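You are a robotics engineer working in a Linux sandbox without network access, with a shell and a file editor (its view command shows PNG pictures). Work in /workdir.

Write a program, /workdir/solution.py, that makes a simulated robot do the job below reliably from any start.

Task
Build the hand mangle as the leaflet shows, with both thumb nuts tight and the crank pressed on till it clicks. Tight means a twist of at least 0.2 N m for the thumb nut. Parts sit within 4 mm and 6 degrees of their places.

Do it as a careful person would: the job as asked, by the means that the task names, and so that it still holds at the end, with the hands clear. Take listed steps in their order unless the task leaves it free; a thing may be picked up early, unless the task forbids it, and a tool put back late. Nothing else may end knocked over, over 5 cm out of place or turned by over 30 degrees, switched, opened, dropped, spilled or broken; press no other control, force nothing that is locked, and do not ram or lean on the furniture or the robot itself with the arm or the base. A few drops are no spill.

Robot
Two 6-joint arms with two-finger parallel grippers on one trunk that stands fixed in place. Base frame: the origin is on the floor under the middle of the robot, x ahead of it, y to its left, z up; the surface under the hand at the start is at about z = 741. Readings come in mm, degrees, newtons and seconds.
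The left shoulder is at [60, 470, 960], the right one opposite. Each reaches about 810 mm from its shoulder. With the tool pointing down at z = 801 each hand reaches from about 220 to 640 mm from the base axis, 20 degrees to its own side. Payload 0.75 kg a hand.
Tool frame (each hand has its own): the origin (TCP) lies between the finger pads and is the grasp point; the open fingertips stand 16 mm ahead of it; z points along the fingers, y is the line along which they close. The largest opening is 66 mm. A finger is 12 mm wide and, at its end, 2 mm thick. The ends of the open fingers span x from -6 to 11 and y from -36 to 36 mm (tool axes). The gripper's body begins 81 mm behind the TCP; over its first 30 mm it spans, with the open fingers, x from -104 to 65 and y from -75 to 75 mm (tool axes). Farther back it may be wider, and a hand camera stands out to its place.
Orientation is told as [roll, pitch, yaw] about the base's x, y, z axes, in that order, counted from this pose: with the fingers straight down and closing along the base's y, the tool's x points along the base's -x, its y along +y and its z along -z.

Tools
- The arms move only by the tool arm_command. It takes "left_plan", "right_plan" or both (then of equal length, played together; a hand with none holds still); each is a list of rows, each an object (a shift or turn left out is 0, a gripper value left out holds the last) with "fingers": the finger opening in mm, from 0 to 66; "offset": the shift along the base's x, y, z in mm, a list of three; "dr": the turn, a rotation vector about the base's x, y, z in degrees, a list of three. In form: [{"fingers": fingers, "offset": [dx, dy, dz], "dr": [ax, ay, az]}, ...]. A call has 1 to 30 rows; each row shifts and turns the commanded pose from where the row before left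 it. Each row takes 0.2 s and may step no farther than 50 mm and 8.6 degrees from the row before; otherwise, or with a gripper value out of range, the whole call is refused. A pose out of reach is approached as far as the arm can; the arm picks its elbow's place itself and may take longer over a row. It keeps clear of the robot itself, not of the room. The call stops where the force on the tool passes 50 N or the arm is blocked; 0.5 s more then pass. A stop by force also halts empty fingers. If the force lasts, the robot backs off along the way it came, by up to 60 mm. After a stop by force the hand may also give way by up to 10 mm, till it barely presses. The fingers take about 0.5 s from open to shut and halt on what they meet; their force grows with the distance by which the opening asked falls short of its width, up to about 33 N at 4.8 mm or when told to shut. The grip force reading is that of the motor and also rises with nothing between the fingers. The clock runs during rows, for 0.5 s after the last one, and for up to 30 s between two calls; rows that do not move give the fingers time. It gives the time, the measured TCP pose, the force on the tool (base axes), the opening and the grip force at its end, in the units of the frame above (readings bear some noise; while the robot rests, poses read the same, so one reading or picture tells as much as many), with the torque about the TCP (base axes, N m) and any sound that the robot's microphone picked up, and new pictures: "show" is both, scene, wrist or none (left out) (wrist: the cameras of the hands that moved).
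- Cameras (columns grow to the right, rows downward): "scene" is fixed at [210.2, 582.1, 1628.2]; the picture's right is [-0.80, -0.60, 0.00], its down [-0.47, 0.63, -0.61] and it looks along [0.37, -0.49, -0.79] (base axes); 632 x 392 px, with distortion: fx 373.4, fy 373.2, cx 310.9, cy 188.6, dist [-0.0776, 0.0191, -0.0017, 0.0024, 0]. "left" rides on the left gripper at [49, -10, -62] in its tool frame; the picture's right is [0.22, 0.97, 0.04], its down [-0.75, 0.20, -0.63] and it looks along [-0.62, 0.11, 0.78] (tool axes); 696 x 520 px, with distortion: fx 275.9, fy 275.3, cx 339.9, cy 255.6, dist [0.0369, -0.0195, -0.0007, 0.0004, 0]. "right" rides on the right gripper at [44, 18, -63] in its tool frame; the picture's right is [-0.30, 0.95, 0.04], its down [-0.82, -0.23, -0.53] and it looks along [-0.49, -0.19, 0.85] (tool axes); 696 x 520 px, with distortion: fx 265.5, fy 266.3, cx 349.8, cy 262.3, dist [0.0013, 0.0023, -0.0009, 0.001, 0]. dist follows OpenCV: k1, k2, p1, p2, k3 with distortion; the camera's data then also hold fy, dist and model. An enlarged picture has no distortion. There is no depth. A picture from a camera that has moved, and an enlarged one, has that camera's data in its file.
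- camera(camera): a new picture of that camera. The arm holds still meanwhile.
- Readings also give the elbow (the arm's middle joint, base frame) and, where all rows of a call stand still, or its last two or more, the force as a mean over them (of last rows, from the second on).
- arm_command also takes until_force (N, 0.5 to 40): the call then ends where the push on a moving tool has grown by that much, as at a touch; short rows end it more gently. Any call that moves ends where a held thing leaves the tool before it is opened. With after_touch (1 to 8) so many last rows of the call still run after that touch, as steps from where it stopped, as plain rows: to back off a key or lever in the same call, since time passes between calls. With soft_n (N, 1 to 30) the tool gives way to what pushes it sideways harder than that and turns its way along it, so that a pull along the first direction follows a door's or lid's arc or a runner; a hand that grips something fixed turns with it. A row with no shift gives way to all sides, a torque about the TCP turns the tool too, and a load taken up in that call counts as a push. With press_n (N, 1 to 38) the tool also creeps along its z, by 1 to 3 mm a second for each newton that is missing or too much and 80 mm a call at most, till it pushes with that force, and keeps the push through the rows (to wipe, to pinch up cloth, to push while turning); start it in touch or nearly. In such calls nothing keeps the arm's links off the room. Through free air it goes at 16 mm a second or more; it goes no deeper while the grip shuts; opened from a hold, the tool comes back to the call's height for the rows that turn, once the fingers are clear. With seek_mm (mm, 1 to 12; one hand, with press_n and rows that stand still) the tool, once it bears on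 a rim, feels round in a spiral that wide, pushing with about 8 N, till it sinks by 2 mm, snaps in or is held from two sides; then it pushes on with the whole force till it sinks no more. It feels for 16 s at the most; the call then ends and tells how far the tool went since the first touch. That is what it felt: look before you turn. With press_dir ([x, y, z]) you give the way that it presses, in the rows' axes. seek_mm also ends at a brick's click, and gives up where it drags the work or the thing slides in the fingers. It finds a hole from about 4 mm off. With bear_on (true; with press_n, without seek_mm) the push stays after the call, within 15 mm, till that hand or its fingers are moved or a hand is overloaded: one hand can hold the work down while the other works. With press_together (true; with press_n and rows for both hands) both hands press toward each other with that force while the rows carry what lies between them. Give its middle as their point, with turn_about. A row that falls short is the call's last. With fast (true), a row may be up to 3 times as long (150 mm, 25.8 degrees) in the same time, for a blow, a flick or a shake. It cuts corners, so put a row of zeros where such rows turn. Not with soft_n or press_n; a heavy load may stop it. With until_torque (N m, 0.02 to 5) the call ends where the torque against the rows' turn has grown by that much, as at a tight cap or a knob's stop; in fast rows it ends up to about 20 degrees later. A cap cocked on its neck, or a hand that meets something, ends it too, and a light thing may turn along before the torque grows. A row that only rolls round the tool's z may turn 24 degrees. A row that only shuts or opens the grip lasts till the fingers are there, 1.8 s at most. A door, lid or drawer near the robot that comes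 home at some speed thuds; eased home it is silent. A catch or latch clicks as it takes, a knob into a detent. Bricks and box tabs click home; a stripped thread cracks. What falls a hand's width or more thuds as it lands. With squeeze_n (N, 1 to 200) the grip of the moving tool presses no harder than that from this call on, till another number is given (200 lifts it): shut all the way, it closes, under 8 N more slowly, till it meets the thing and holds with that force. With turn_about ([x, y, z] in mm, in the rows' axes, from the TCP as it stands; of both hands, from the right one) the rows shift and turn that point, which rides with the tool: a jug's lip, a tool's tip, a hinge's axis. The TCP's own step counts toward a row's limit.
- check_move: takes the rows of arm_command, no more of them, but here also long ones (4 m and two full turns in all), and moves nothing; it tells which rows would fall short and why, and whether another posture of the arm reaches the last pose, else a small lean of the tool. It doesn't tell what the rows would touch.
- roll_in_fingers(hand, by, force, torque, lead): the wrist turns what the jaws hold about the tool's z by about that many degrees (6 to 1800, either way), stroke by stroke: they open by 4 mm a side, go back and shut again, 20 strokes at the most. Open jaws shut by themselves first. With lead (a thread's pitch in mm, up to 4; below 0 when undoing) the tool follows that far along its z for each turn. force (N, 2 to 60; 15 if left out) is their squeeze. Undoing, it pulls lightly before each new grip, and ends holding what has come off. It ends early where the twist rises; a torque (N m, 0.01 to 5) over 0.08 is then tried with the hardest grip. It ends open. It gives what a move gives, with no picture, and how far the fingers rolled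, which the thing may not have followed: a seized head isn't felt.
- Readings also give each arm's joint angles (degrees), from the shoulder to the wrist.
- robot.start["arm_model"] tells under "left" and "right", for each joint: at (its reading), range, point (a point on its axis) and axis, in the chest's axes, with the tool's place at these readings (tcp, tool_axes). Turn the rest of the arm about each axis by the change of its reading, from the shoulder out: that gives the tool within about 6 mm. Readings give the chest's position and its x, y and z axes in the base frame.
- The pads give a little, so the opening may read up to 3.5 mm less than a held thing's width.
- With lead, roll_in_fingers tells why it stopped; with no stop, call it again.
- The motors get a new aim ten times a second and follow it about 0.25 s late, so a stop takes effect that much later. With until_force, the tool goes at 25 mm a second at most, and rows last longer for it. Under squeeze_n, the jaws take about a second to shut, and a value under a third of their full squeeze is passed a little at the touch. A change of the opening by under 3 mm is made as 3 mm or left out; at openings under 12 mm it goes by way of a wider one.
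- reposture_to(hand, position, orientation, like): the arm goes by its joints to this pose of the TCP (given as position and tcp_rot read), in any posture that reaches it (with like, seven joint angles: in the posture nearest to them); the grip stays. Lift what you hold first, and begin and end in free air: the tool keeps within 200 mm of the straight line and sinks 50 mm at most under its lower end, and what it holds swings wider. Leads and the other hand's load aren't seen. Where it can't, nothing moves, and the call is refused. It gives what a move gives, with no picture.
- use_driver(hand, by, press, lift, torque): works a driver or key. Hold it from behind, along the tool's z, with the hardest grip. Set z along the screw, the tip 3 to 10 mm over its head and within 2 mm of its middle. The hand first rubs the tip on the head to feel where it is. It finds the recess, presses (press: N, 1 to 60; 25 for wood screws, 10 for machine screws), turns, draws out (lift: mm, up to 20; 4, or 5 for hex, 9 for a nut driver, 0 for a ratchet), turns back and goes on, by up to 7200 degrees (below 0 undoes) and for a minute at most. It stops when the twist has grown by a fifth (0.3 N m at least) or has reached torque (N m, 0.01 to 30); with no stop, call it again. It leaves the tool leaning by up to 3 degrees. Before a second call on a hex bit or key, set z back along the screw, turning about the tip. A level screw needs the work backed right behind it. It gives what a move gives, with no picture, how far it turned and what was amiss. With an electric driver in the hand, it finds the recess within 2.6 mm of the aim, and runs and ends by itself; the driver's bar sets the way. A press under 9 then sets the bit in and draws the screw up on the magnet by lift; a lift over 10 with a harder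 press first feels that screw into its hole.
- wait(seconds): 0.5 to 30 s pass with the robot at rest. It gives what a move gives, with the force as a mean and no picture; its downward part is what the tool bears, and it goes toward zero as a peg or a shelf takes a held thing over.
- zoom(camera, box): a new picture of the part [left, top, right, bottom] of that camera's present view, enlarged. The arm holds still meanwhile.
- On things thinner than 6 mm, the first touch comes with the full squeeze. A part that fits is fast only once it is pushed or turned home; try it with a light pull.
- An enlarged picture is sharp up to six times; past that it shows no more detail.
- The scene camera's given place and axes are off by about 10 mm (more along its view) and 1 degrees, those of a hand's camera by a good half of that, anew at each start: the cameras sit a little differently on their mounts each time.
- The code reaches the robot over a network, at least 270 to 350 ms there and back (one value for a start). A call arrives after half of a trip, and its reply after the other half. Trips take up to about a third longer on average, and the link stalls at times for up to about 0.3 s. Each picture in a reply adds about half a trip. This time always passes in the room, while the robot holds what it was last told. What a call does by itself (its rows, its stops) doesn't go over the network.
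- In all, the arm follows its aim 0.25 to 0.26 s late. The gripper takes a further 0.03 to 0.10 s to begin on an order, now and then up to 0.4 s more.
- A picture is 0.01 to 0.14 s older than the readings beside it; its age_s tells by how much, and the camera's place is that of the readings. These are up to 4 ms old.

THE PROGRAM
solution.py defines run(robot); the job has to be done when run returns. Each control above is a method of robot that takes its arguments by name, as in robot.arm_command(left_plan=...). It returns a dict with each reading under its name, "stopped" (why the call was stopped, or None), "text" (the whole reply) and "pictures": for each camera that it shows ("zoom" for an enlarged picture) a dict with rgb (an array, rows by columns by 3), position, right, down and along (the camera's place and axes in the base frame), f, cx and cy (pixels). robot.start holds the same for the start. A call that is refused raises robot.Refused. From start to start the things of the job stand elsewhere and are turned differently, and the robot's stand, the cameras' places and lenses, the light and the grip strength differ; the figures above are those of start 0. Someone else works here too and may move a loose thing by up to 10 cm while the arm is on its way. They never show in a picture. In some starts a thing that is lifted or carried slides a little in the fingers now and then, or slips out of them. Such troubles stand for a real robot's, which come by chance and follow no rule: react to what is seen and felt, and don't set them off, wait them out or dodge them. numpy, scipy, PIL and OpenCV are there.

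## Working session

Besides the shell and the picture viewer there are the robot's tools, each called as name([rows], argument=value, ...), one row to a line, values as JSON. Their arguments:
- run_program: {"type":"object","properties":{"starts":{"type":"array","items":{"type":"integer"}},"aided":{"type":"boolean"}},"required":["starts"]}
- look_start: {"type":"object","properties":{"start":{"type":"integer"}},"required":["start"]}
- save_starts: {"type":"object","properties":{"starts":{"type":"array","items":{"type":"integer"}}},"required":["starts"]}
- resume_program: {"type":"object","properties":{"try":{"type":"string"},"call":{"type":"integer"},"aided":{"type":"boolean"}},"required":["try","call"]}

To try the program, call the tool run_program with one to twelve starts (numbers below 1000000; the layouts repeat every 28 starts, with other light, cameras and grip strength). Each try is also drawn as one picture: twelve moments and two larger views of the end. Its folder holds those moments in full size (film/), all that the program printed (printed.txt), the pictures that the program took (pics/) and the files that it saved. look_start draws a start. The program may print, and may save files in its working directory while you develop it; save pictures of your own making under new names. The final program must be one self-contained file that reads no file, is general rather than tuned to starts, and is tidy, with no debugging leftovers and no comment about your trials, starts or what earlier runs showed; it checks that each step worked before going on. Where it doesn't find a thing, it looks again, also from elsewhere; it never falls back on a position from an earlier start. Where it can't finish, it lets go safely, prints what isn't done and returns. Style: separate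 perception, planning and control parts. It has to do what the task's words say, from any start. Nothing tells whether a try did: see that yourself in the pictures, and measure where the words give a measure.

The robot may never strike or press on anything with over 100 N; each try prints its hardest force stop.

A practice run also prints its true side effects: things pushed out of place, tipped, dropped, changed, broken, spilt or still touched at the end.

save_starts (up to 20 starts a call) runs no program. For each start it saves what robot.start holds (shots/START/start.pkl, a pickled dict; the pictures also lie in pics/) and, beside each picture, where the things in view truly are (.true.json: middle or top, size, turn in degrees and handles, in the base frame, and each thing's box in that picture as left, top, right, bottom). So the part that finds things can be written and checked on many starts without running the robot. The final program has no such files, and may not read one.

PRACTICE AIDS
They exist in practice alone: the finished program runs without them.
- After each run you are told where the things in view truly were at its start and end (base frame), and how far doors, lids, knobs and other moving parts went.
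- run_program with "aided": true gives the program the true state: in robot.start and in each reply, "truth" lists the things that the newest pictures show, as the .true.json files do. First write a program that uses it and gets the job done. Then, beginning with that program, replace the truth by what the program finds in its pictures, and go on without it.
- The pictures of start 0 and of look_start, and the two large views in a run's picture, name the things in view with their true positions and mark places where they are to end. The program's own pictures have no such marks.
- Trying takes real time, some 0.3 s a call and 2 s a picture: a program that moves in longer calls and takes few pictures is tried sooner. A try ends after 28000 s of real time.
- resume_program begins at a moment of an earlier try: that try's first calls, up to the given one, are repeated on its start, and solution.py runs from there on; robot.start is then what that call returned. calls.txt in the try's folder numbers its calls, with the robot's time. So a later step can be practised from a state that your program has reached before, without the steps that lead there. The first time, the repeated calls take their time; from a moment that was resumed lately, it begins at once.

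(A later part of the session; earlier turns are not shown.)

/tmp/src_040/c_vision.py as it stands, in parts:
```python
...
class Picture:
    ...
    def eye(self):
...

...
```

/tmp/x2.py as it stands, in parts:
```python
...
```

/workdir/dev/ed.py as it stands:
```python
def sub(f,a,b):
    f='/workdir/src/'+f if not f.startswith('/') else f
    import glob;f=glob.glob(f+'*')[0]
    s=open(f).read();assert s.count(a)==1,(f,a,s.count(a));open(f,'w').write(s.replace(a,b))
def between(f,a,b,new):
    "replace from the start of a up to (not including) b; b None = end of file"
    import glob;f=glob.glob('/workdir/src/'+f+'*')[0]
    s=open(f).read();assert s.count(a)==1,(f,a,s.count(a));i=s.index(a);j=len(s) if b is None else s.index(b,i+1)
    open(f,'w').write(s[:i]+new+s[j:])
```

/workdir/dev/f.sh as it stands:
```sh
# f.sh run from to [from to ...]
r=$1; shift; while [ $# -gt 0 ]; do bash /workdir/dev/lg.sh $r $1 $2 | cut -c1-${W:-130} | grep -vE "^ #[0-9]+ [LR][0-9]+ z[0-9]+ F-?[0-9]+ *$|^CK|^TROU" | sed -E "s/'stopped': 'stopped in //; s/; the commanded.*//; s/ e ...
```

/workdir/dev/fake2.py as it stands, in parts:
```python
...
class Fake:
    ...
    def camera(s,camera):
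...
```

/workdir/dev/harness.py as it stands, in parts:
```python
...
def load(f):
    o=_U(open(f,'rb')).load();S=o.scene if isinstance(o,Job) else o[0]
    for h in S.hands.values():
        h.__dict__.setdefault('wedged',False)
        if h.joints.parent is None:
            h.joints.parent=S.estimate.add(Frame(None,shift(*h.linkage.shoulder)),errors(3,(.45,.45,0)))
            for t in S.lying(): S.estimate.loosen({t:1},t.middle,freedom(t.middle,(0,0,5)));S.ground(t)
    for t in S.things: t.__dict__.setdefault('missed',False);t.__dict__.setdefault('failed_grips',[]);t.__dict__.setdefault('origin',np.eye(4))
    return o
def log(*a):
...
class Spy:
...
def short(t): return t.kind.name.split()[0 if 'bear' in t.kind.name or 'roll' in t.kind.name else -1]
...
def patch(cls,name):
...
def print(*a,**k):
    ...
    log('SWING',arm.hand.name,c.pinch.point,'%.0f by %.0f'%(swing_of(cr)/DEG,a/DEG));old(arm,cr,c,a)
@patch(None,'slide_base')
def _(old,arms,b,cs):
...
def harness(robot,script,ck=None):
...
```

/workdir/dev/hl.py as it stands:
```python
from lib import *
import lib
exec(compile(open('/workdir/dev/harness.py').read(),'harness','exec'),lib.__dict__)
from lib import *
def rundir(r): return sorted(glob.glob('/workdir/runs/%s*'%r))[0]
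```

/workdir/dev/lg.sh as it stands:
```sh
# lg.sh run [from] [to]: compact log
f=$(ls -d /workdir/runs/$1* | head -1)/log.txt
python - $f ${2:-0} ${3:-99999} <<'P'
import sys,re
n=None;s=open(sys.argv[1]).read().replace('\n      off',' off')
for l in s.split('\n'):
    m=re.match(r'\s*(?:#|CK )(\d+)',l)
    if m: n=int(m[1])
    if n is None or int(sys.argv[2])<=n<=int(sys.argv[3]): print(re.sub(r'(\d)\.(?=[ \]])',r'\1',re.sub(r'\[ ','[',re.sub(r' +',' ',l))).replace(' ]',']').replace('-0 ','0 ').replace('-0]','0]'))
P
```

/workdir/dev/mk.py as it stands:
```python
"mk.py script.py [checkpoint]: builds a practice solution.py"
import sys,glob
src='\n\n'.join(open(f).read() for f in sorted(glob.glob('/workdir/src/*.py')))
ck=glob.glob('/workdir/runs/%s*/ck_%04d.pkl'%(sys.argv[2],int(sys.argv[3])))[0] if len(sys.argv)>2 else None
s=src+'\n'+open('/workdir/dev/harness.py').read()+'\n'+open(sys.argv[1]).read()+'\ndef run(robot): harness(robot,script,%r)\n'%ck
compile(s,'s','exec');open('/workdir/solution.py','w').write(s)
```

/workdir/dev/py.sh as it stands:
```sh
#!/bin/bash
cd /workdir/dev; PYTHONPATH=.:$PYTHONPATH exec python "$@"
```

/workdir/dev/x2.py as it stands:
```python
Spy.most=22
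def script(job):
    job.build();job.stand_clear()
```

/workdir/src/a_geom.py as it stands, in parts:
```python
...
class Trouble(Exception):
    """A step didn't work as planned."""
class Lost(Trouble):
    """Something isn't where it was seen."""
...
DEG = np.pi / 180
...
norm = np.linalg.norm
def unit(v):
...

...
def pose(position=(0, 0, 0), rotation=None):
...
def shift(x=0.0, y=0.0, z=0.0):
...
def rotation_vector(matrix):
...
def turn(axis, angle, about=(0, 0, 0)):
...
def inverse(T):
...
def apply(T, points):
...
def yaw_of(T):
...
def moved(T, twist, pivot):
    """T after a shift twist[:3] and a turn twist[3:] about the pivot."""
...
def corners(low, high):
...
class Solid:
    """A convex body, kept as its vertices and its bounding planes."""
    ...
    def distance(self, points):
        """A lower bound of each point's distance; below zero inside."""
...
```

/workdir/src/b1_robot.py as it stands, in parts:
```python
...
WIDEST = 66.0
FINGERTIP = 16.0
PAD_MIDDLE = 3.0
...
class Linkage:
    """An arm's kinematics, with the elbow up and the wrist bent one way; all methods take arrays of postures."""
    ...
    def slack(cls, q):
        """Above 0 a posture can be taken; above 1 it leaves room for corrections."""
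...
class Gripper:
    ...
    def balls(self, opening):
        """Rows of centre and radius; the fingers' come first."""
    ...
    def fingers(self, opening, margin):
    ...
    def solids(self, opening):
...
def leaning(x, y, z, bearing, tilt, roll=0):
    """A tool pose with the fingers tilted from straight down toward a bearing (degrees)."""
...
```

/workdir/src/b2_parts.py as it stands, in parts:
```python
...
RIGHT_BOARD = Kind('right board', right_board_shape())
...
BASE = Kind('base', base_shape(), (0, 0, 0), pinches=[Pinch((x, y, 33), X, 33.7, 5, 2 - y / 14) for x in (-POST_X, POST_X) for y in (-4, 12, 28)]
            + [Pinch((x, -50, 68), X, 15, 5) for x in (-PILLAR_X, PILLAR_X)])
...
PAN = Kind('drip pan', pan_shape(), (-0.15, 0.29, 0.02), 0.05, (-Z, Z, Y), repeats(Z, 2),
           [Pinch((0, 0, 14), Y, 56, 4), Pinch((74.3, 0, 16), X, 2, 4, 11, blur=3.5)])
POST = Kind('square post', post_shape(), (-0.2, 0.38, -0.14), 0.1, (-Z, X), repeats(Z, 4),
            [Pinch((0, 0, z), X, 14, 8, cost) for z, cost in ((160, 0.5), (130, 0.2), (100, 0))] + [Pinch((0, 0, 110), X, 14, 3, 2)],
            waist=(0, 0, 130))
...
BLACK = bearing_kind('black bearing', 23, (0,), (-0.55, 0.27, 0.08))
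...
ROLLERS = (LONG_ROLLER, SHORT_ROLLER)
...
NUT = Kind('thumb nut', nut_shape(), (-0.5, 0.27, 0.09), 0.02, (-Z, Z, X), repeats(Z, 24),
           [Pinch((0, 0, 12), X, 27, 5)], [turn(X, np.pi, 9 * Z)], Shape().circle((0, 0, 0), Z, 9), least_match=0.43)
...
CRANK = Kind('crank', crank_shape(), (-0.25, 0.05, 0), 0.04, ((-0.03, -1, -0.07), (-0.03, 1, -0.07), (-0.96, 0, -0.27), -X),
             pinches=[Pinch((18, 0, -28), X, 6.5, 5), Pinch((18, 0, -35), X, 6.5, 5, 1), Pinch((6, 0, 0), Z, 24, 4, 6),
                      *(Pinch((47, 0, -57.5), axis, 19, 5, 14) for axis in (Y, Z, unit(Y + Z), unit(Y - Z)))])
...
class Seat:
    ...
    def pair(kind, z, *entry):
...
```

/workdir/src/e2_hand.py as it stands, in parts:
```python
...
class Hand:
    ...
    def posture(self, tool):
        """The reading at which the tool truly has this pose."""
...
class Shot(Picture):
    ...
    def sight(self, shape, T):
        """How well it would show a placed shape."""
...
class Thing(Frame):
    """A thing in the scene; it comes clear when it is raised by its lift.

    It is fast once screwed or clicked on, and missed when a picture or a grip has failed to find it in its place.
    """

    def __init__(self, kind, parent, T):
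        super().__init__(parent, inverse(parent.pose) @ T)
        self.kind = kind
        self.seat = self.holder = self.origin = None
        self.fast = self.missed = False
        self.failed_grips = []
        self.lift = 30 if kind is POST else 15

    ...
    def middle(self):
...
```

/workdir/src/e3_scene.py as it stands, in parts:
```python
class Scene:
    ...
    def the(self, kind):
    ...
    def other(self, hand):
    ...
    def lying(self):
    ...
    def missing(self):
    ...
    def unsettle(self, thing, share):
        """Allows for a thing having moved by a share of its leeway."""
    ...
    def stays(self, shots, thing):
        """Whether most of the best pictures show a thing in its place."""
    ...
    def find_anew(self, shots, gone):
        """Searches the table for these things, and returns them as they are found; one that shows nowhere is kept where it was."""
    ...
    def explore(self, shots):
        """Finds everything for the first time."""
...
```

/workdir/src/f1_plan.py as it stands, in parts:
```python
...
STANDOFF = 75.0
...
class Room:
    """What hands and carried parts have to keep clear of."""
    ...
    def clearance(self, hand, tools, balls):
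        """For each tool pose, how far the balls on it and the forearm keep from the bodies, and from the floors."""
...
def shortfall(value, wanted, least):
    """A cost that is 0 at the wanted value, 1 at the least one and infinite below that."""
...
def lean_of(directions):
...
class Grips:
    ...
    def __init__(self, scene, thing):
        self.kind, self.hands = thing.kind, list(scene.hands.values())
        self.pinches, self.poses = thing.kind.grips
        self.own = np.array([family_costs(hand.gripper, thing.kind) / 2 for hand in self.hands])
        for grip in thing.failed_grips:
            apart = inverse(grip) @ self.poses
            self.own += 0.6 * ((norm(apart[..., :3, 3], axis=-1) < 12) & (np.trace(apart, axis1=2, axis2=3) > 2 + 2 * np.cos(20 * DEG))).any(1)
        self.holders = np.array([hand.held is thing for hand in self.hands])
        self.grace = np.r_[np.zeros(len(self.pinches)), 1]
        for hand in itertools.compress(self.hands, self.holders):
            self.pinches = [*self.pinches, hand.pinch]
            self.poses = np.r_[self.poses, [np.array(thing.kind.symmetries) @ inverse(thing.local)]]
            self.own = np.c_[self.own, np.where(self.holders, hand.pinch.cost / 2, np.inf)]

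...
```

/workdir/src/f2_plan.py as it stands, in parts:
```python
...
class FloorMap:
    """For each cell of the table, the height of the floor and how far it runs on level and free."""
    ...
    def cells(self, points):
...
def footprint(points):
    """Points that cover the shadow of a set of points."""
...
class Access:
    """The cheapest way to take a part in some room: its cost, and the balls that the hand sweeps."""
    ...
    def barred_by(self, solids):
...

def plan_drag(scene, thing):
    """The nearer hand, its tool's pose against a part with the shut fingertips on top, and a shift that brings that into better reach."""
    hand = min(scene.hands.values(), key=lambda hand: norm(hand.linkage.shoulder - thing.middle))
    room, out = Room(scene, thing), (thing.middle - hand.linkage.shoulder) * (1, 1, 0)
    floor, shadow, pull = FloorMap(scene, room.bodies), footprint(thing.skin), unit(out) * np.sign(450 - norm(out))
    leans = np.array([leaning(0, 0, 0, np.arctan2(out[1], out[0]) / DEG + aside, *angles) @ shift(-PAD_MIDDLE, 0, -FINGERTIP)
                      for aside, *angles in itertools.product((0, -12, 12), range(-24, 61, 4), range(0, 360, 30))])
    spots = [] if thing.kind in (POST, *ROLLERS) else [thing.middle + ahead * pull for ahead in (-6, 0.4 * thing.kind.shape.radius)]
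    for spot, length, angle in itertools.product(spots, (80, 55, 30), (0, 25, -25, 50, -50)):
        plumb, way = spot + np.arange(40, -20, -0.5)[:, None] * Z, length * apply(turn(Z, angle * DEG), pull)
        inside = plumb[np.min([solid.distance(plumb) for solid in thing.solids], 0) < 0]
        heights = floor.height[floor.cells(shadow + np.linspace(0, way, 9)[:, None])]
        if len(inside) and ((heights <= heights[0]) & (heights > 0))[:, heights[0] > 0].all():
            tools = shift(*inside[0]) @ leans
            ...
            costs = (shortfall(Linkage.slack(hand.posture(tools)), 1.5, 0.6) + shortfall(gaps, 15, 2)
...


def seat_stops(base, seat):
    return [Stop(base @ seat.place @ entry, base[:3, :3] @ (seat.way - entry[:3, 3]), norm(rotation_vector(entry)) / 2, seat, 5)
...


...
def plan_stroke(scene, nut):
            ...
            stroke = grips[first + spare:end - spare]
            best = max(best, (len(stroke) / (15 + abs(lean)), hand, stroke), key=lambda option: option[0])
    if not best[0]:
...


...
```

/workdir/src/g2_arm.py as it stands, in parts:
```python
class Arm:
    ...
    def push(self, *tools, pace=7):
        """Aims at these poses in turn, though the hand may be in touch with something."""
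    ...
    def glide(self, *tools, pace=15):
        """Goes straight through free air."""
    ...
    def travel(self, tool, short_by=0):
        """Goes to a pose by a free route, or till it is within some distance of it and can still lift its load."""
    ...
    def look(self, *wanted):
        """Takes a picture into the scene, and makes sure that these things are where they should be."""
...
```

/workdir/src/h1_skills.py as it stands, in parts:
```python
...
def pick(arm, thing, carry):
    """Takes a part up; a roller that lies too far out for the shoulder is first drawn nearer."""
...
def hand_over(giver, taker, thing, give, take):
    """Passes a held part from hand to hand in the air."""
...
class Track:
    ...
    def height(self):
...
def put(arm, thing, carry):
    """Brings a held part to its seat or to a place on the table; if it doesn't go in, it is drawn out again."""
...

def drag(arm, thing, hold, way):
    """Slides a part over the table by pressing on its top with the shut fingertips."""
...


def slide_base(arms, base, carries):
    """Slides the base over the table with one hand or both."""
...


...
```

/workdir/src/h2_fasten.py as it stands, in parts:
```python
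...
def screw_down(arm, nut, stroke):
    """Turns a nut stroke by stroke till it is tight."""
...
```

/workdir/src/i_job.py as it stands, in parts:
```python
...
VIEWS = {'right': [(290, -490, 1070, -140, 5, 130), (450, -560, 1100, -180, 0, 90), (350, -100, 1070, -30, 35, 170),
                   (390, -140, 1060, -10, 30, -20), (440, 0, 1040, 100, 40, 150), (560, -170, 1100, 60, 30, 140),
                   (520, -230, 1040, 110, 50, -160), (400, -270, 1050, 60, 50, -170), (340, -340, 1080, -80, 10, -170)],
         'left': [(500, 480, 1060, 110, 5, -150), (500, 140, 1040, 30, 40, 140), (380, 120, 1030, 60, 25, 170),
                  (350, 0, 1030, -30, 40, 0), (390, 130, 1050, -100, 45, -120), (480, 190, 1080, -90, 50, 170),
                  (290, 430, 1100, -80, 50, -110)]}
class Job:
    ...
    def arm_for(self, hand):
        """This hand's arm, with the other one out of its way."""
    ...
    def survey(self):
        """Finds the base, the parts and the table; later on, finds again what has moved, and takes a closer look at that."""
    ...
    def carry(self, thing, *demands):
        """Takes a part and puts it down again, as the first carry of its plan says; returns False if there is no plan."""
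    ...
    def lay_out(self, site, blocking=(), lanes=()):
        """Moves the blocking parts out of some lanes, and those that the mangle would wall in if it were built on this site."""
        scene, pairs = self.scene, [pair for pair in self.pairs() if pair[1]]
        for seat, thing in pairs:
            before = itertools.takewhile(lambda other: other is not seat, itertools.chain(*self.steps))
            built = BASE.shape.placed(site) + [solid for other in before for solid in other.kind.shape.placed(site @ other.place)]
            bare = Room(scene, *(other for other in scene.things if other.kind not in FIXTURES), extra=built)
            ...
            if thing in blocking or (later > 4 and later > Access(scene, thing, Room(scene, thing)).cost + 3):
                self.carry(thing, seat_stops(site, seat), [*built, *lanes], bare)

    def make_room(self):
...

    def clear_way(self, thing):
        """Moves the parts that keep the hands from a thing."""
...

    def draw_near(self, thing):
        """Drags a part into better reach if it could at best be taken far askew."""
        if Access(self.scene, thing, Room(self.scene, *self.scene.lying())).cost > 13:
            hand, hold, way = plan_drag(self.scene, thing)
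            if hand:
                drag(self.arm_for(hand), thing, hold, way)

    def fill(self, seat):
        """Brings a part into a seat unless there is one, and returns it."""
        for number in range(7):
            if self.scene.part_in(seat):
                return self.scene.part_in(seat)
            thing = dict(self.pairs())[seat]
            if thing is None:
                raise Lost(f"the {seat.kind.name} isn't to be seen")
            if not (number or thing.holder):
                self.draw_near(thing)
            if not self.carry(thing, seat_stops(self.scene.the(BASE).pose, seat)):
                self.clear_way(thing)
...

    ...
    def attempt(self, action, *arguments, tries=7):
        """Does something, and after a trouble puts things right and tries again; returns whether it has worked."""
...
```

```bash
cd /workdir/dev; cat > /tmp/t1.py <<'EOF'
from hl import *
S,shots,gone=load(rundir('060_start104')+'/survey_0416.pkl')
job=load(rundir('060_start104')+'/ck_0508.pkl');S2=job.scene
t=max([t for t in S2.lying() if t.kind is BLACK],key=lambda t:t.middle[0]);print(t.pose,t.middle,S2.level)
print(S2.the(RIGHT_BOARD).solids[0].vertices)
ims=[]
for s in sorted(shots,key=lambda s:-s.sight(t.kind.shape,t.pose))[:2]:
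    ims.append(s.rgb[...,::-1].astype(np.uint8))
cv2.imwrite('/workdir/m.png',np.hstack(ims))
print([ (p.point,p.width,p.cost) for p in t.kind.pinches], t.kind.downs)
EOF
./py.sh /tmp/t1.py | cut -c1-400;  grep -n "^def bearing_kind" -A14 ../src/b2_parts.py; sed -n '/^class Pinch/,/^@dataclass/p' ../src/b2_parts.py;  grep -n "def grips" -A26 ../src/b2_parts.py
```

```text
[[   0.9   -0.3    0.2  710.9]
 [   0.3    0.9    0.1 -313. ]
 [  -0.2   -0.     1.   741.2]
 [   0.     0.     0.     1. ]] [ 717.6 -325.5  752.5] 739.0566173424719
[[ 344.9 -242.4  739.2]
 [ 344.9 -242.4  745.2]
 [ 669.6 -183.1  739.3]
 [ 669.6 -183.1  745.3]
 [ 391.7 -498.2  739.3]
 [ 391.7 -498.2  745.3]
 [ 716.3 -438.8  739.4]
 [ 716.3 -438.8  745.4]]
[((0, -28, 13), 30, 0.1), ((0, -36, 13), 30, 0.1), ((0, -14, 13), 30, 0.1), ((0, -38, 16), 30, 1), ((0, 7, 13), 30, 2), ((0, -14, 10), 30, 1), ((0, -14, 11.5), 23, 2)] (array([-0., -0., -1.]), array([0., 0., 1.]), array([1., 0., 0.]), array([-1., -0., -0.]), array([0., 1., 0.]), array([-0., -1., -0.]))
228:def bearing_kind(name, height, grooves, colour):
229-    pinches = [Pinch((0, y, height - 10), X, 30, 4, cost) for y, cost in ((-28, 0.1), (-36, 0.1), (-14, 0.1))]
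230-    pinches += [Pinch((0, -38, height - 7), X, 30, 2, 1), Pinch((0, 7, height - 10), X, 30, 4, 2),
231-                Pinch((0, -14, 10), X, 30, 4, 1), Pinch((0, -14, height / 2), Z, height, 6, 2)]
232-    pinches = [replace(pinch, run=32 - abs(pinch.point[1] + 14)) for pinch in pinches]
233-    middle, rolls = np.array([0, -14, height / 2]), range(0, 360 // len(grooves), 90 if abs(height - 30) < 5 else 180)
234-    likenesses = [turn(Y, roll * DEG, middle) @ turn(Z, yaw, middle) for roll in rolls for yaw in (0, np.pi)][1:] + [turn(Z, np.pi)]
235-    mark = Shape()
236-    for y in (AXLE_Y - POST_Y - GROOVE, AXLE_Y - POST_Y + GROOVE):
237-        mark.path([(-13, y, grooves[-1]), (13, y, grooves[-1])])
238-    return Kind(name, bearing_shape(height, grooves), colour, 0.001 * height, (-Z, Z, X, -X, Y, -Y),
239-                repeats(Z, 1, Y if len(grooves) == 2 else None, height / 2), pinches, likenesses, mark,
240-                [(0, AXLE_Y - POST_Y, z) for z in grooves], (0, -14, height - 10))
241-
242-
class Pinch:
    """A way to hold a part: the fingers close along the axis, their tips some depth beyond the point and maybe aside of it.

    Where the camera then sees only a corner of the part, that may seem higher than it is, by the blur.
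    run is how far the faces run on to either side.
    """
    point: tuple
    axis: np.ndarray
    width: float
    depth: float
    cost: float = 0.0
    aside: float = 0.0
    blur: float = 0.0
    run: float = 40.0


@dataclass(eq=False)
206:    def grips(self):
207-        """A pinch for each family of grips, and the tool's pose in the part's frame by family and symmetry."""
208-        pinches, poses = [], []
209-        for pinch, side, angle in itertools.product(self.pinches, (1, -1), np.arange(0, 360, 7.5) * DEG):
210-            u, v = across(pinch.axis)
211-            ahead = np.cos(angle) * u + np.sin(angle) * v
212-            axes = np.c_[np.cross(side * pinch.axis, ahead), side * pinch.axis, ahead]
213-            grip = pose(pinch.point, axes) @ shift(pinch.aside - PAD_MIDDLE, 0, pinch.depth - FINGERTIP)
214-            if any(abs(apply(inverse(grip), notch)[0] - PAD_MIDDLE) < 4 and apply(inverse(grip), notch)[2] < FINGERTIP + 2 for notch in self.notches):
215-                continue
216-            if not poses or np.abs(np.array(poses) - grip).max((2, 3)).min() > 1e-3:
217-                pinches.append(pinch)
218-                poses.append(np.array(self.symmetries) @ grip)
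219-        return pinches, np.array(poses)
220-
221-
222-def repeats(axis, count, flip=None, height=0.0):
223-    """The symmetries of a thing that repeats round an axis, and may also be turned over about another at some height."""
224-    turns = [turn(axis, 2 * np.pi * k / count) for k in range(count)]
225-    return turns if flip is None else turns + [T @ turn(flip, np.pi, height * Z) for T in turns]
226-
227-
228-def bearing_kind(name, height, grooves, colour):
229-    pinches = [Pinch((0, y, height - 10), X, 30, 4, cost) for y, cost in ((-28, 0.1), (-36, 0.1), (-14, 0.1))]
230-    pinches += [Pinch((0, -38, height - 7), X, 30, 2, 1), Pinch((0, 7, height - 10), X, 30, 4, 2),
231-                Pinch((0, -14, 10), X, 30, 4, 1), Pinch((0, -14, height / 2), Z, height, 6, 2)]
232-    pinches = [replace(pinch, run=32 - abs(pinch.point[1] + 14)) for pinch in pinches]
```

View /workdir/m.png

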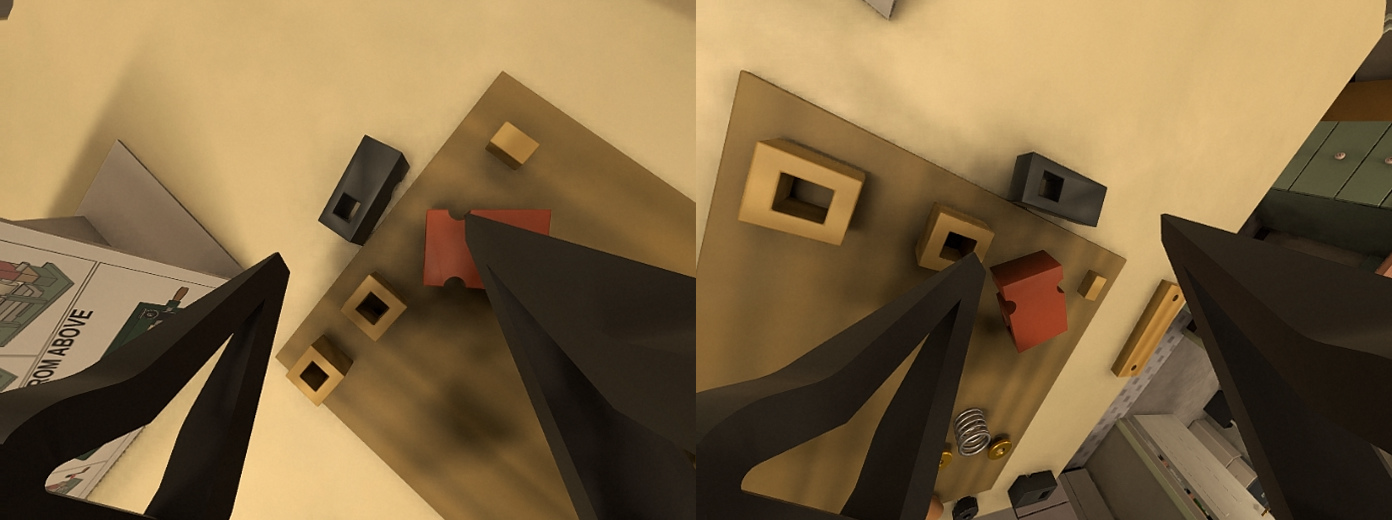

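```bash
cd /workdir/dev; cat > /tmp/e1.py <<'EOF'
from ed import *
between('f2','def plan_drag','def seat_stops','''def plan_poke(hand, room, tip, way):
    """The tool's best pose for moving the shut fingertips from a point by a shift, or None."""
    out = tip - hand.linkage.shoulder
    tools = np.array([leaning(*tip, np.arctan2(out[1], out[0]) / DEG + aside, *angles) @ shift(-PAD_MIDDLE, 0, -FINGERTIP)
                      for aside, *angles in itertools.product((0, -12, 12), range(-24, 61, 4), range(0, 360, 30))])
    path = np.array([shift(*share * way) @ tools for share in (0, 0.5, 1)])
    costs = (shortfall(Linkage.slack(hand.posture(path)).min(0), 1.5, 0.6)
             + lean_of(tools[:, :3, 2]) + lean_of(tools[:, :3, :3] @ unit(-hand.gripper.lens)))
    good = np.isfinite(costs)
    if good.any():
        costs[good] += shortfall(np.min([room.clearance(hand, stage[good], hand.gripper.balls(13)) for stage in path], (0, 1)), 15, 0)
    return tools[costs.argmin()] if np.isfinite(costs.min()) else None


def drags(thing, pull):
    """Ways to slide a part along the pull with the fingertips on its top: where they start, their shift, and the part's motion."""
    spots = [] if thing.kind in (POST, *ROLLERS) else [thing.middle + ahead * pull for ahead in (-6, 0.4 * thing.kind.shape.radius)]
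    for spot, length, angle in itertools.product(spots, (80, 55, 30), (0, 25, -25, 50, -50)):
        plumb, way = spot + np.arange(40, -20, -0.5)[:, None] * Z, length * apply(turn(Z, angle * DEG), pull)
        for tip in plumb[np.min([solid.distance(plumb) for solid in thing.solids], 0) < 0][:1]:
            yield tip, way, np.r_[way, 0, 0, 0]


def nudges(thing):
    """Ways to push a part from the side, which also turns it unless the push is aimed at its middle."""
    points = (thing.skin - thing.middle) * (1, 1, 0)
    along, gyration = np.linalg.svd(points, full_matrices=False)[2][0], 0.7 * np.mean(np.sum(points ** 2, 1))
    for quarter, share in itertools.product(range(4), (-0.7, 0, 0.7)):
        ahead, aside = (apply(turn(Z, (quarter + step) * np.pi / 2), along) for step in (0, 1))
        lever = (points @ ahead).min() * ahead + share * (points @ aside).max() * aside
        motion = 35 * np.r_[gyration * ahead + (lever @ ahead) * lever, np.cross(lever, ahead)] / (gyration + lever @ lever)
        yield thing.middle + lever - 12 * ahead, 45 * ahead, motion


def plan_slide(scene, thing, stuck):
    """A hand, its tool's pose against a part, and a shift by which its shut fingertips slide that to where it is easier to take.

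    They press on its top; a part that is stuck where no hand can take it may also be pushed from the side.
    """
    hand = min(scene.hands.values(), key=lambda hand: norm(hand.linkage.shoulder - thing.middle))
    room, out = Room(scene, thing), (thing.middle - hand.linkage.shoulder) * (1, 1, 0)
    floor, shadow = FloorMap(scene, room.bodies), footprint(thing.skin)

    def possible(slides, press):
        for tip, way, motion in slides:
            heights = floor.height[floor.cells(np.array([apply(moved(np.eye(4), step, thing.middle), shadow) for step in np.linspace(0, motion, 9)]))]
            if ((heights <= heights[0]) & (heights > 0))[:, heights[0] > 0].mean() >= (1 if press else 0.93):
                tool = plan_poke(hand, room, tip, way)
                if tool is not None:
                    yield motion, (hand, inverse(thing.pose) @ shift(z=-press) @ tool, way)

    def access_after(option):
        ghost = copy(thing)
        ghost.local = inverse(thing.parent.pose) @ moved(thing.pose, option[0], thing.middle)
        return min(Access(scene, ghost, room).cost, 50) + abs(norm(out + option[0][:3]) - 450) / 20

    dragged = next(possible(drags(thing, unit(out) * np.sign(450 - norm(out))), 7), None)
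    return (dragged or min(possible(nudges(thing) if stuck else (), 0), key=access_after, default=(None, None)))[1]


''')
between('h1','def drag(','def slide_base','''def slide(arm, thing, hold, way):
    """Slides a part over the table with the shut fingertips."""
    arm.fingers(0)
    arm.travel(thing.pose @ hold @ shift(z=-STANDOFF))
    arm.look(thing)
    tool = thing.pose @ hold
    arm.glide(shift(z=22) @ tool)
    arm.push(tool, shift(*way) @ tool)
    thing.local = inverse(thing.parent.pose) @ shift(*(arm.hand.tool.pose - tool)[:2, 3]) @ thing.pose
    arm.scene.unsettle(thing, 1)
    arm.glide(shift(*0.9 * way + 47 * Z) @ tool)
    arm.fingers(WIDEST)
    arm.look(thing)


''')
between('i_job','    def clear_way','    def fill','''    def draw_near(self, thing, stuck=False):
        """Slides a part into better reach if it could at best be taken far askew; returns whether it has done so."""
        plan = Access(self.scene, thing, Room(self.scene, *self.scene.lying())).cost > 13 and plan_slide(self.scene, thing, stuck)
        if plan:
            slide(self.arm_for(plan[0]), thing, *plan[1:])
        return bool(plan)

    def clear_way(self, thing):
        """Moves the parts that keep the hands from a thing, or else the thing itself; failing that, it is planned for more daringly."""
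        scene = self.scene
        access = Access(scene, thing, Room(scene, *scene.lying()))
        blocking = [other for other in scene.lying() if other is not thing and access.barred_by(other.solids)]
        lane = Solid(np.r_[access.balls[:, :3], corners(thing.middle - 50, thing.middle + 50)])
        if not (blocking and self.lay_out(scene.the(BASE).pose, blocking, [lane]) or thing.grace and self.draw_near(thing, stuck=True)):
            for part in (thing, *blocking):
                part.grace = min(part.grace + 0.7, 2)
            raise Lost(f'no hand can bring the {thing.kind.name} to its place')

''')
sub('i_job','''built on this site."""
        scene, pairs = self.scene, [pair for pair in self.pairs() if pair[1]]''','''built on this site.

        Returns whether any has been moved.
        """
        scene, pairs, any_moved = self.scene, [pair for pair in self.pairs() if pair[1]], False''')
sub('i_job','''                self.carry(thing, seat_stops(site, seat), [*built, *lanes], bare)
''','''                any_moved |= self.carry(thing, seat_stops(site, seat), [*built, *lanes], bare)
        return any_moved
''')
sub('e2','''to find it in its place.
    """''','''to find it in its place.
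    Its grace loosens the limits that plans for it keep to.
    """''')
sub('e2','''        self.failed_grips = []
''','''        self.failed_grips, self.grace = [], 0.0
''')
sub('f1','''np.r_[np.zeros(len(self.pinches)), 1]''','''np.maximum(np.r_[np.zeros(len(self.pinches)), 1], thing.grace)''')
sub('/workdir/dev/harness.py',"t.__dict__.setdefault('origin',np.eye(4))","t.__dict__.setdefault('origin',np.eye(4));t.__dict__.setdefault('grace',0.)")
sub('/workdir/dev/harness.py',"@patch(None,'slide_base')","""@patch(None,'slide')
def _(old,arm,t,h,w):
    log('NUDGE',short(t),t.middle,(t.pose@h)[:3,3],w);old(arm,t,h,w)
@patch(None,'slide_base')""")
EOF
./py.sh /tmp/e1.py; cat > /tmp/t1.py <<'EOF'
from hl import *
job=load(rundir('060_start104')+'/ck_0508.pkl');S=job.scene
t=max([t for t in S.lying() if t.kind is BLACK],key=lambda t:t.middle[0])
for g in (0,.7,1.4,2):
    t.grace=g;print(g,Access(S,t,Room(S,t)).cost)
t.grace=0
old=lib.Access.__init__
def f(s,S,t,r): old(s,S,t,r);print('  ',t.middle,yaw_of(t.pose)/DEG,s.cost)
lib.Access.__init__=f
t0=time.time();p=plan_slide(S,t,True);print(time.time()-t0,t.middle,yaw_of(t.pose)/DEG,apply(t.pose@p[1],(PAD_MIDDLE,0,FINGERTIP)),lean_of((t.pose@p[1])[:3,2])/DEG,p[2])
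EOF
./py.sh /tmp/t1.py | cut -c1-400
```

```text
0 inf
0.7 13.98979749581988
1.4 13.092231166271063
2 12.496639785563039
   [ 707.3 -292.1  752.5] 18.233182402998978 inf
   [ 716.2 -292.6  752.5] 3.356112678428505 inf
   [ 735.1 -353.4  752.5] 33.11516808375536 10.825918716912021
   [ 728.  -358.9  752.5] 18.233182402998978 17.553844599064174
   [ 719.  -358.4  752.5] 3.351196722242607 inf
   [ 734.5 -308.9  752.5] 53.5619054230671 10.351569956115249
   [ 751.1 -315.1  752.5] 18.233182402998978 inf
   [ 741.  -329.6  752.5] -17.09554061706914 10.368586553041883
2.612740993499756 [ 717.6 -325.5  752.5] 18.233182402998978 [ 696.1 -355.9  752.5] 35.99999999999974 [43.  13.3  0. ]
```

```bash
cd /workdir/dev; cat > /tmp/e1.py <<'EOF'
from ed import *
sub('f2','def plan_slide(scene, thing, stuck):','def plan_slide(scene, thing):')
sub('f2','''They press on its top; a part that is stuck where no hand can take it may also be pushed from the side.''','''They press on its top; a part that the hands keep failing to take may also be pushed from the side. None if neither can be done.''')
sub('f2','''    dragged = next(''','''    stuck = thing.grace > 1 or len(thing.failed_grips) > 1
    dragged = next(''')
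between('i_job','    def draw_near','    def fill','''    def draw_near(self, thing):
        """Slides a part into better reach if it could at best be taken far askew."""
        plan = Access(self.scene, thing, Room(self.scene, *self.scene.lying())).cost > 13 and plan_slide(self.scene, thing)
        if plan:
            slide(self.arm_for(plan[0]), thing, *plan[1:])

    def clear_way(self, thing):
        """Moves the parts that keep the hands from a thing; failing that, they are all planned for more daringly from now on."""
        scene = self.scene
        access = Access(scene, thing, Room(scene, *scene.lying()))
        blocking = [other for other in scene.lying() if other is not thing and access.barred_by(other.solids)]
        lane = Solid(np.r_[access.balls[:, :3], corners(thing.middle - 50, thing.middle + 50)])
        if not (blocking and self.lay_out(scene.the(BASE).pose, blocking, [lane])):
            for part in (thing, *blocking):
                part.grace = min(part.grace + 0.7, 2)
            raise Lost(f'no hand can bring the {thing.kind.name} to its place')

''')
# varied strokes
sub('f2','''            best = max(best, (len(stroke) / (15 + abs(lean)), hand, stroke), key=lambda option: option[0])''','''            failures = sum(norm(rotation_vector(inverse(grip) @ stroke[0])) < 25 * DEG for grip in nut.failed_grips)
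            best = max(best, (len(stroke) / (15 + abs(lean)), hand, stroke[min(4 * failures, len(stroke) // 2):]), key=lambda option: option[0])''')
EOF
grep -n "FINGERTIP =\|PAD_MIDDLE =\|WIDEST =" ../src/*.py; W=150 bash f.sh 060_start100 765 776; grep -c "until_torque': 0.3" ../runs/060*/log.txt | tr '\n' ' '
```

```text
../src/b1_robot.py:6:WIDEST = 66.0
../src/b1_robot.py:7:FINGERTIP = 16.0
../src/b1_robot.py:8:PAD_MIDDLE = 3.0
 #765 L1 z960 F3 w44.7 
 #767 nut 57>58/210 | short 75/81 | bar 81/293 | red 87/110 | black 87/202 | washer 75/101 | spring 85/52
 #768 L2 z982 F-2 off 1.3,0.8,-0.6
 #769 L3 z963 F4 off 0.3,-0.1,-1.2
 #770 L1 z963 F2 w27.7 
 #771 L15 z962 F-1 {'until_torque': 0.3} 
 #772 L1 z960 F3 w44.7 
 #774 base 78>89/61 d23.5,0.1 | nut 27>28/157 | short 47/148 d3.2,0.9 | bar 24/364 | red 25/139 | black 13/164 | washer 37/82 | spring 28/48
 #775 L5 z989 F-4 off 3.2,0.8,-17.4

../runs/060_start100/log.txt:20 ../runs/060_start101/log.txt:20 ../runs/060_start104/log.txt:0 ../runs/060_start105/log.txt:0 ../runs/060_start106/log.txt:28 ../runs/060_start107/log.txt:27 ../runs/060_start109/log.txt:28 ../runs/060_start111/log.txt:0 ../runs/060_start91/log.txt:0 ../runs/060_start95/log.txt:21 ../runs/060_start98/log.txt:35 ../runs/060_start99/log.txt:22 
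```

```bash
cd /workdir/dev; sed -i '/^# varied strokes/,$d' /tmp/e1.py; cat >> /tmp/e1.py <<'EOF'
sub('f2','''        raise Trouble('no hand can turn the thumb nut')
    return best[1:]''','''        raise Trouble('no hand can turn the thumb nut')
    return best[1], best[2][3 * len(nut.failed_grips) % (len(best[2]) // 2 + 1):]''')
sub('f2','''through a clockwise stroke, against the nut's middle."""''','''through a clockwise stroke, against the nut's middle.

    After each failure the stroke begins elsewhere, for another view of the nut.
    """''')
sub('i_job','''        screw_down(self.arm_for(hand), nut, stroke)
''','''        with noting_failure(nut, stroke[0]):
            screw_down(self.arm_for(hand), nut, stroke)
''')
between('i_job','''            try:
                if not thing.holder:''','''        if carries or thing.holder''','''            with noting_failure(thing, carries[0].grip):
                if not thing.holder:
                    pick(arm, thing, carries[0])
                elif carries[0].stop.giver:
                    hand_over(arm, self.arms[carries[1].hand], thing, *carries[:2])
                else:
                    put(arm, thing, carries[0])
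                    return True
''')
sub('i_job','''class Job:
''','''@contextmanager
def noting_failure(thing, grip):
    try:
        yield
    except Trouble:
        thing.failed_grips.append(grip)
        raise


class Job:
''')
sub('i_job','''        self.lost = True

    def arm_for''','''        self.lost, self.chance = True, np.random.default_rng(0)

    def arm_for''')
sub('i_job','''        """Pictures of the whole table from a hand's camera."""''','''        """Pictures of the whole table from a hand's camera; while a thing isn't found, from other places each time."""''')
sub('i_job','''            arm.travel(leaning(*view))
''','''            varied = leaning(*view + self.searching * self.chance.uniform(-1, 1, 6) * (35, 35, 15, 20, 8, 15))
            arm.travel(varied if Linkage.slack(hand.posture(varied)) > 0.8 else leaning(*view))
''')
sub('i_job','''self.lost, self.chance = True, np''','''self.lost, self.searching, self.chance = True, False, np''')
sub('i_job','''        if first:
            scene.explore(shots)''','''        self.searching = True
        if first:
            scene.explore(shots)''')
sub('i_job','''        scene.find_anew(shots, [thing for thing in doubtful if thing.loose or not scene.stays(shots, thing)])
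''','''        gone = [thing for thing in doubtful if thing.loose or not scene.stays(shots, thing)]
        self.searching = bool(set(gone) & set(scene.find_anew(shots, gone)) or scene.missing())
''')
sub('i_job','*arguments, tries=7)','*arguments, tries=12)')
sub('i_job','or number == 3','or number % 4 == 3')
sub('i_job','''                if seat.kind in (NUT, CRANK):
                    self.attempt(self.tighten if seat.kind is NUT else self.hang, seat, tries=4)''','''                if seat.kind is NUT:
                    self.attempt(self.tighten, seat, tries=8)
                if seat.kind is CRANK:
                    self.attempt(self.hang, seat, tries=4)''')
EOF
./py.sh /tmp/e1.py; cat > /tmp/t1.py <<'EOF'
from hl import *
lib.log=lambda *a:None
job=load(rundir('060_start98')+'/ck_1080.pkl');S=job.scene;rng=np.random.default_rng(1)
for h in S.hands.values():
    res=[]
    for v in VIEWS[h.name]:
        T=np.array([leaning(*v+rng.uniform(-1,1,6)*(35,35,15,20,8,15)) for i in range(100)]+[leaning(*v)])
        ok=Linkage.slack(h.posture(T))>.8;g=Room(S).clearance(h,T,h.gripper.balls(66))[0]
        low=min((apply(t,h.gripper.balls(66)[:,:3])[:,2]-h.gripper.balls(66)[:,3]).min() for t in T)
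        res.append('%.2f/%.0f/%.0f'%(ok.mean(),g.min(),low-S.level))
    print(h.name,res)
EOF
./py.sh /tmp/t1.py | cut -c1-400; awk 'length>150{print FILENAME": "FNR}' ../src/*.py
```

```text
left ['1.00/25/277', '0.80/25/246', '0.76/25/246', '1.00/25/245', '1.00/25/253', '1.00/25/277', '0.96/25/299']
right ['1.00/25/288', '0.99/25/317', '0.91/25/284', '1.00/25/272', '0.62/25/251', '0.54/25/309', '0.77/25/242', '0.99/25/252', '1.00/25/299']
```

```bash
cd /workdir/dev; cat > /tmp/xn.py <<'EOF'
Spy.most=4
def script(job):
    global drags
    job.survey();S=job.scene
    drags=lambda *a:()
    for kind in (BLACK,PAN):
        t=max([t for t in S.lying() if t.kind is kind],key=lambda t:t.middle[0]);t.grace=1.4
        p=plan_slide(S,t)
        if not p: print('none',kind.name);continue
        print(kind.name,t.middle,yaw_of(t.pose)/DEG,p[2])
        try: slide(job.arm_for(p[0]),t,*p[1:])
        except Trouble as e: print(e)
        print(t.middle,yaw_of(t.pose)/DEG)
EOF
python mk.py /tmp/xn.py
```

```text
(no output)
```

run_program(starts=[104])

```text
start 104: the program ran to its end; ended at 135 s after 53 calls; force stops 0; side effects: none; picture: runs/061_start104/film.png
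truly, at the start (base frame, mm): mangle base middle [553.0, -17.0, 788.0], turned -83.0 degrees; drip pan middle [550.0, 199.0, 755.0], turned 177.0 degrees; feed shelf middle [372.0, 31.0, 747.0], turned 17.0 degrees; top bar middle [449.0, 257.0, 752.0], turned -173.0 degrees; long axle roller middle [478.0, 419.0, 767.0], turned 87.0 degrees; short axle roller middle [472.0, 344.0, 767.0], turned 87.0 degrees; square post middle [638.0, -219.0, 843.0], turned -79.0 degrees; beech bearing middle [404.0, -81.0, 756.0], turned 43.0 degrees; red bearing middle [584.0, -281.0, 767.0], turned 12.0 degrees; black bearing middle [650.0, -349.0, 757.0], turned -8.0 degrees; pressure spring middle [503.0, -392.0, 759.0], turned 108.0 degrees; thick washer middle [461.0, -385.0, 755.0], turned -62.0 degrees; square post middle [650.0, -283.0, 843.0], turned 107.0 degrees; beech bearing middle [637.0, -470.0, 760.0], turned -174.0 degrees; red bearing middle [537.0, -519.0, 761.0], turned -173.0 degrees; black bearing middle [436.0, -165.0, 751.0], turned -167.0 degrees
truly, at the end (base frame, mm): mangle base middle [553.0, -17.0, 788.0], turned -83.0 degrees; drip pan middle [508.0, 205.0, 755.0], turned 177.0 degrees; feed shelf middle [372.0, 31.0, 747.0], turned 17.0 degrees; top bar middle [449.0, 257.0, 752.0], turned -173.0 degrees; long axle roller middle [478.0, 419.0, 767.0], turned 87.0 degrees; short axle roller middle [472.0, 344.0, 767.0], turned 87.0 degrees; square post middle [638.0, -219.0, 843.0], turned -79.0 degrees; beech bearing middle [404.0, -81.0, 756.0], turned 43.0 degrees; red bearing middle [583.0, -280.0, 767.0], turned 12.0 degrees; black bearing middle [606.0, -344.0, 757.0], turned -10.0 degrees; pressure spring middle [503.0, -392.0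, 759.0], turned 108.0 degrees; thick washer middle [461.0, -384.0, 755.0], turned -62.0 degrees; square post middle [650.0, -283.0, 843.0], turned 107.0 degrees; beech bearing middle [637.0, -470.0, 760.0], turned -174.0 degrees; red bearing middle [537.0, -519.0, 761.0], turned -173.0 degrees; black bearing middle [436.0, -165.0, 751.0], turned -167.0 degrees
black bearing [ 651.8 -349.1  756.2] -7.834733950155726 [-44.5   6.5   0. ]
[ 608.8 -345.2  756.2] -10.343264435597758
drip pan [553.  199.  753.2] 176.4892834006391 [-44.9   2.7   0. ]
[508.6 204.  754.7] 177.73603515263272
["a drip pan isn't in its place", "a square post isn't in its place", "a square post isn't in its place"]
calls 53 time 134.4 cpu 32 MB 252
```

```bash
cd /workdir/dev; sed -i 's/Spy.most=22/Spy.most=20/' x2.py; python mk.py x2.py; cp -r ../src ../src_bak_0930; df -h /workdir | tail -1
```

```text
/dev/vda        252G   22G   60G  27% /
```

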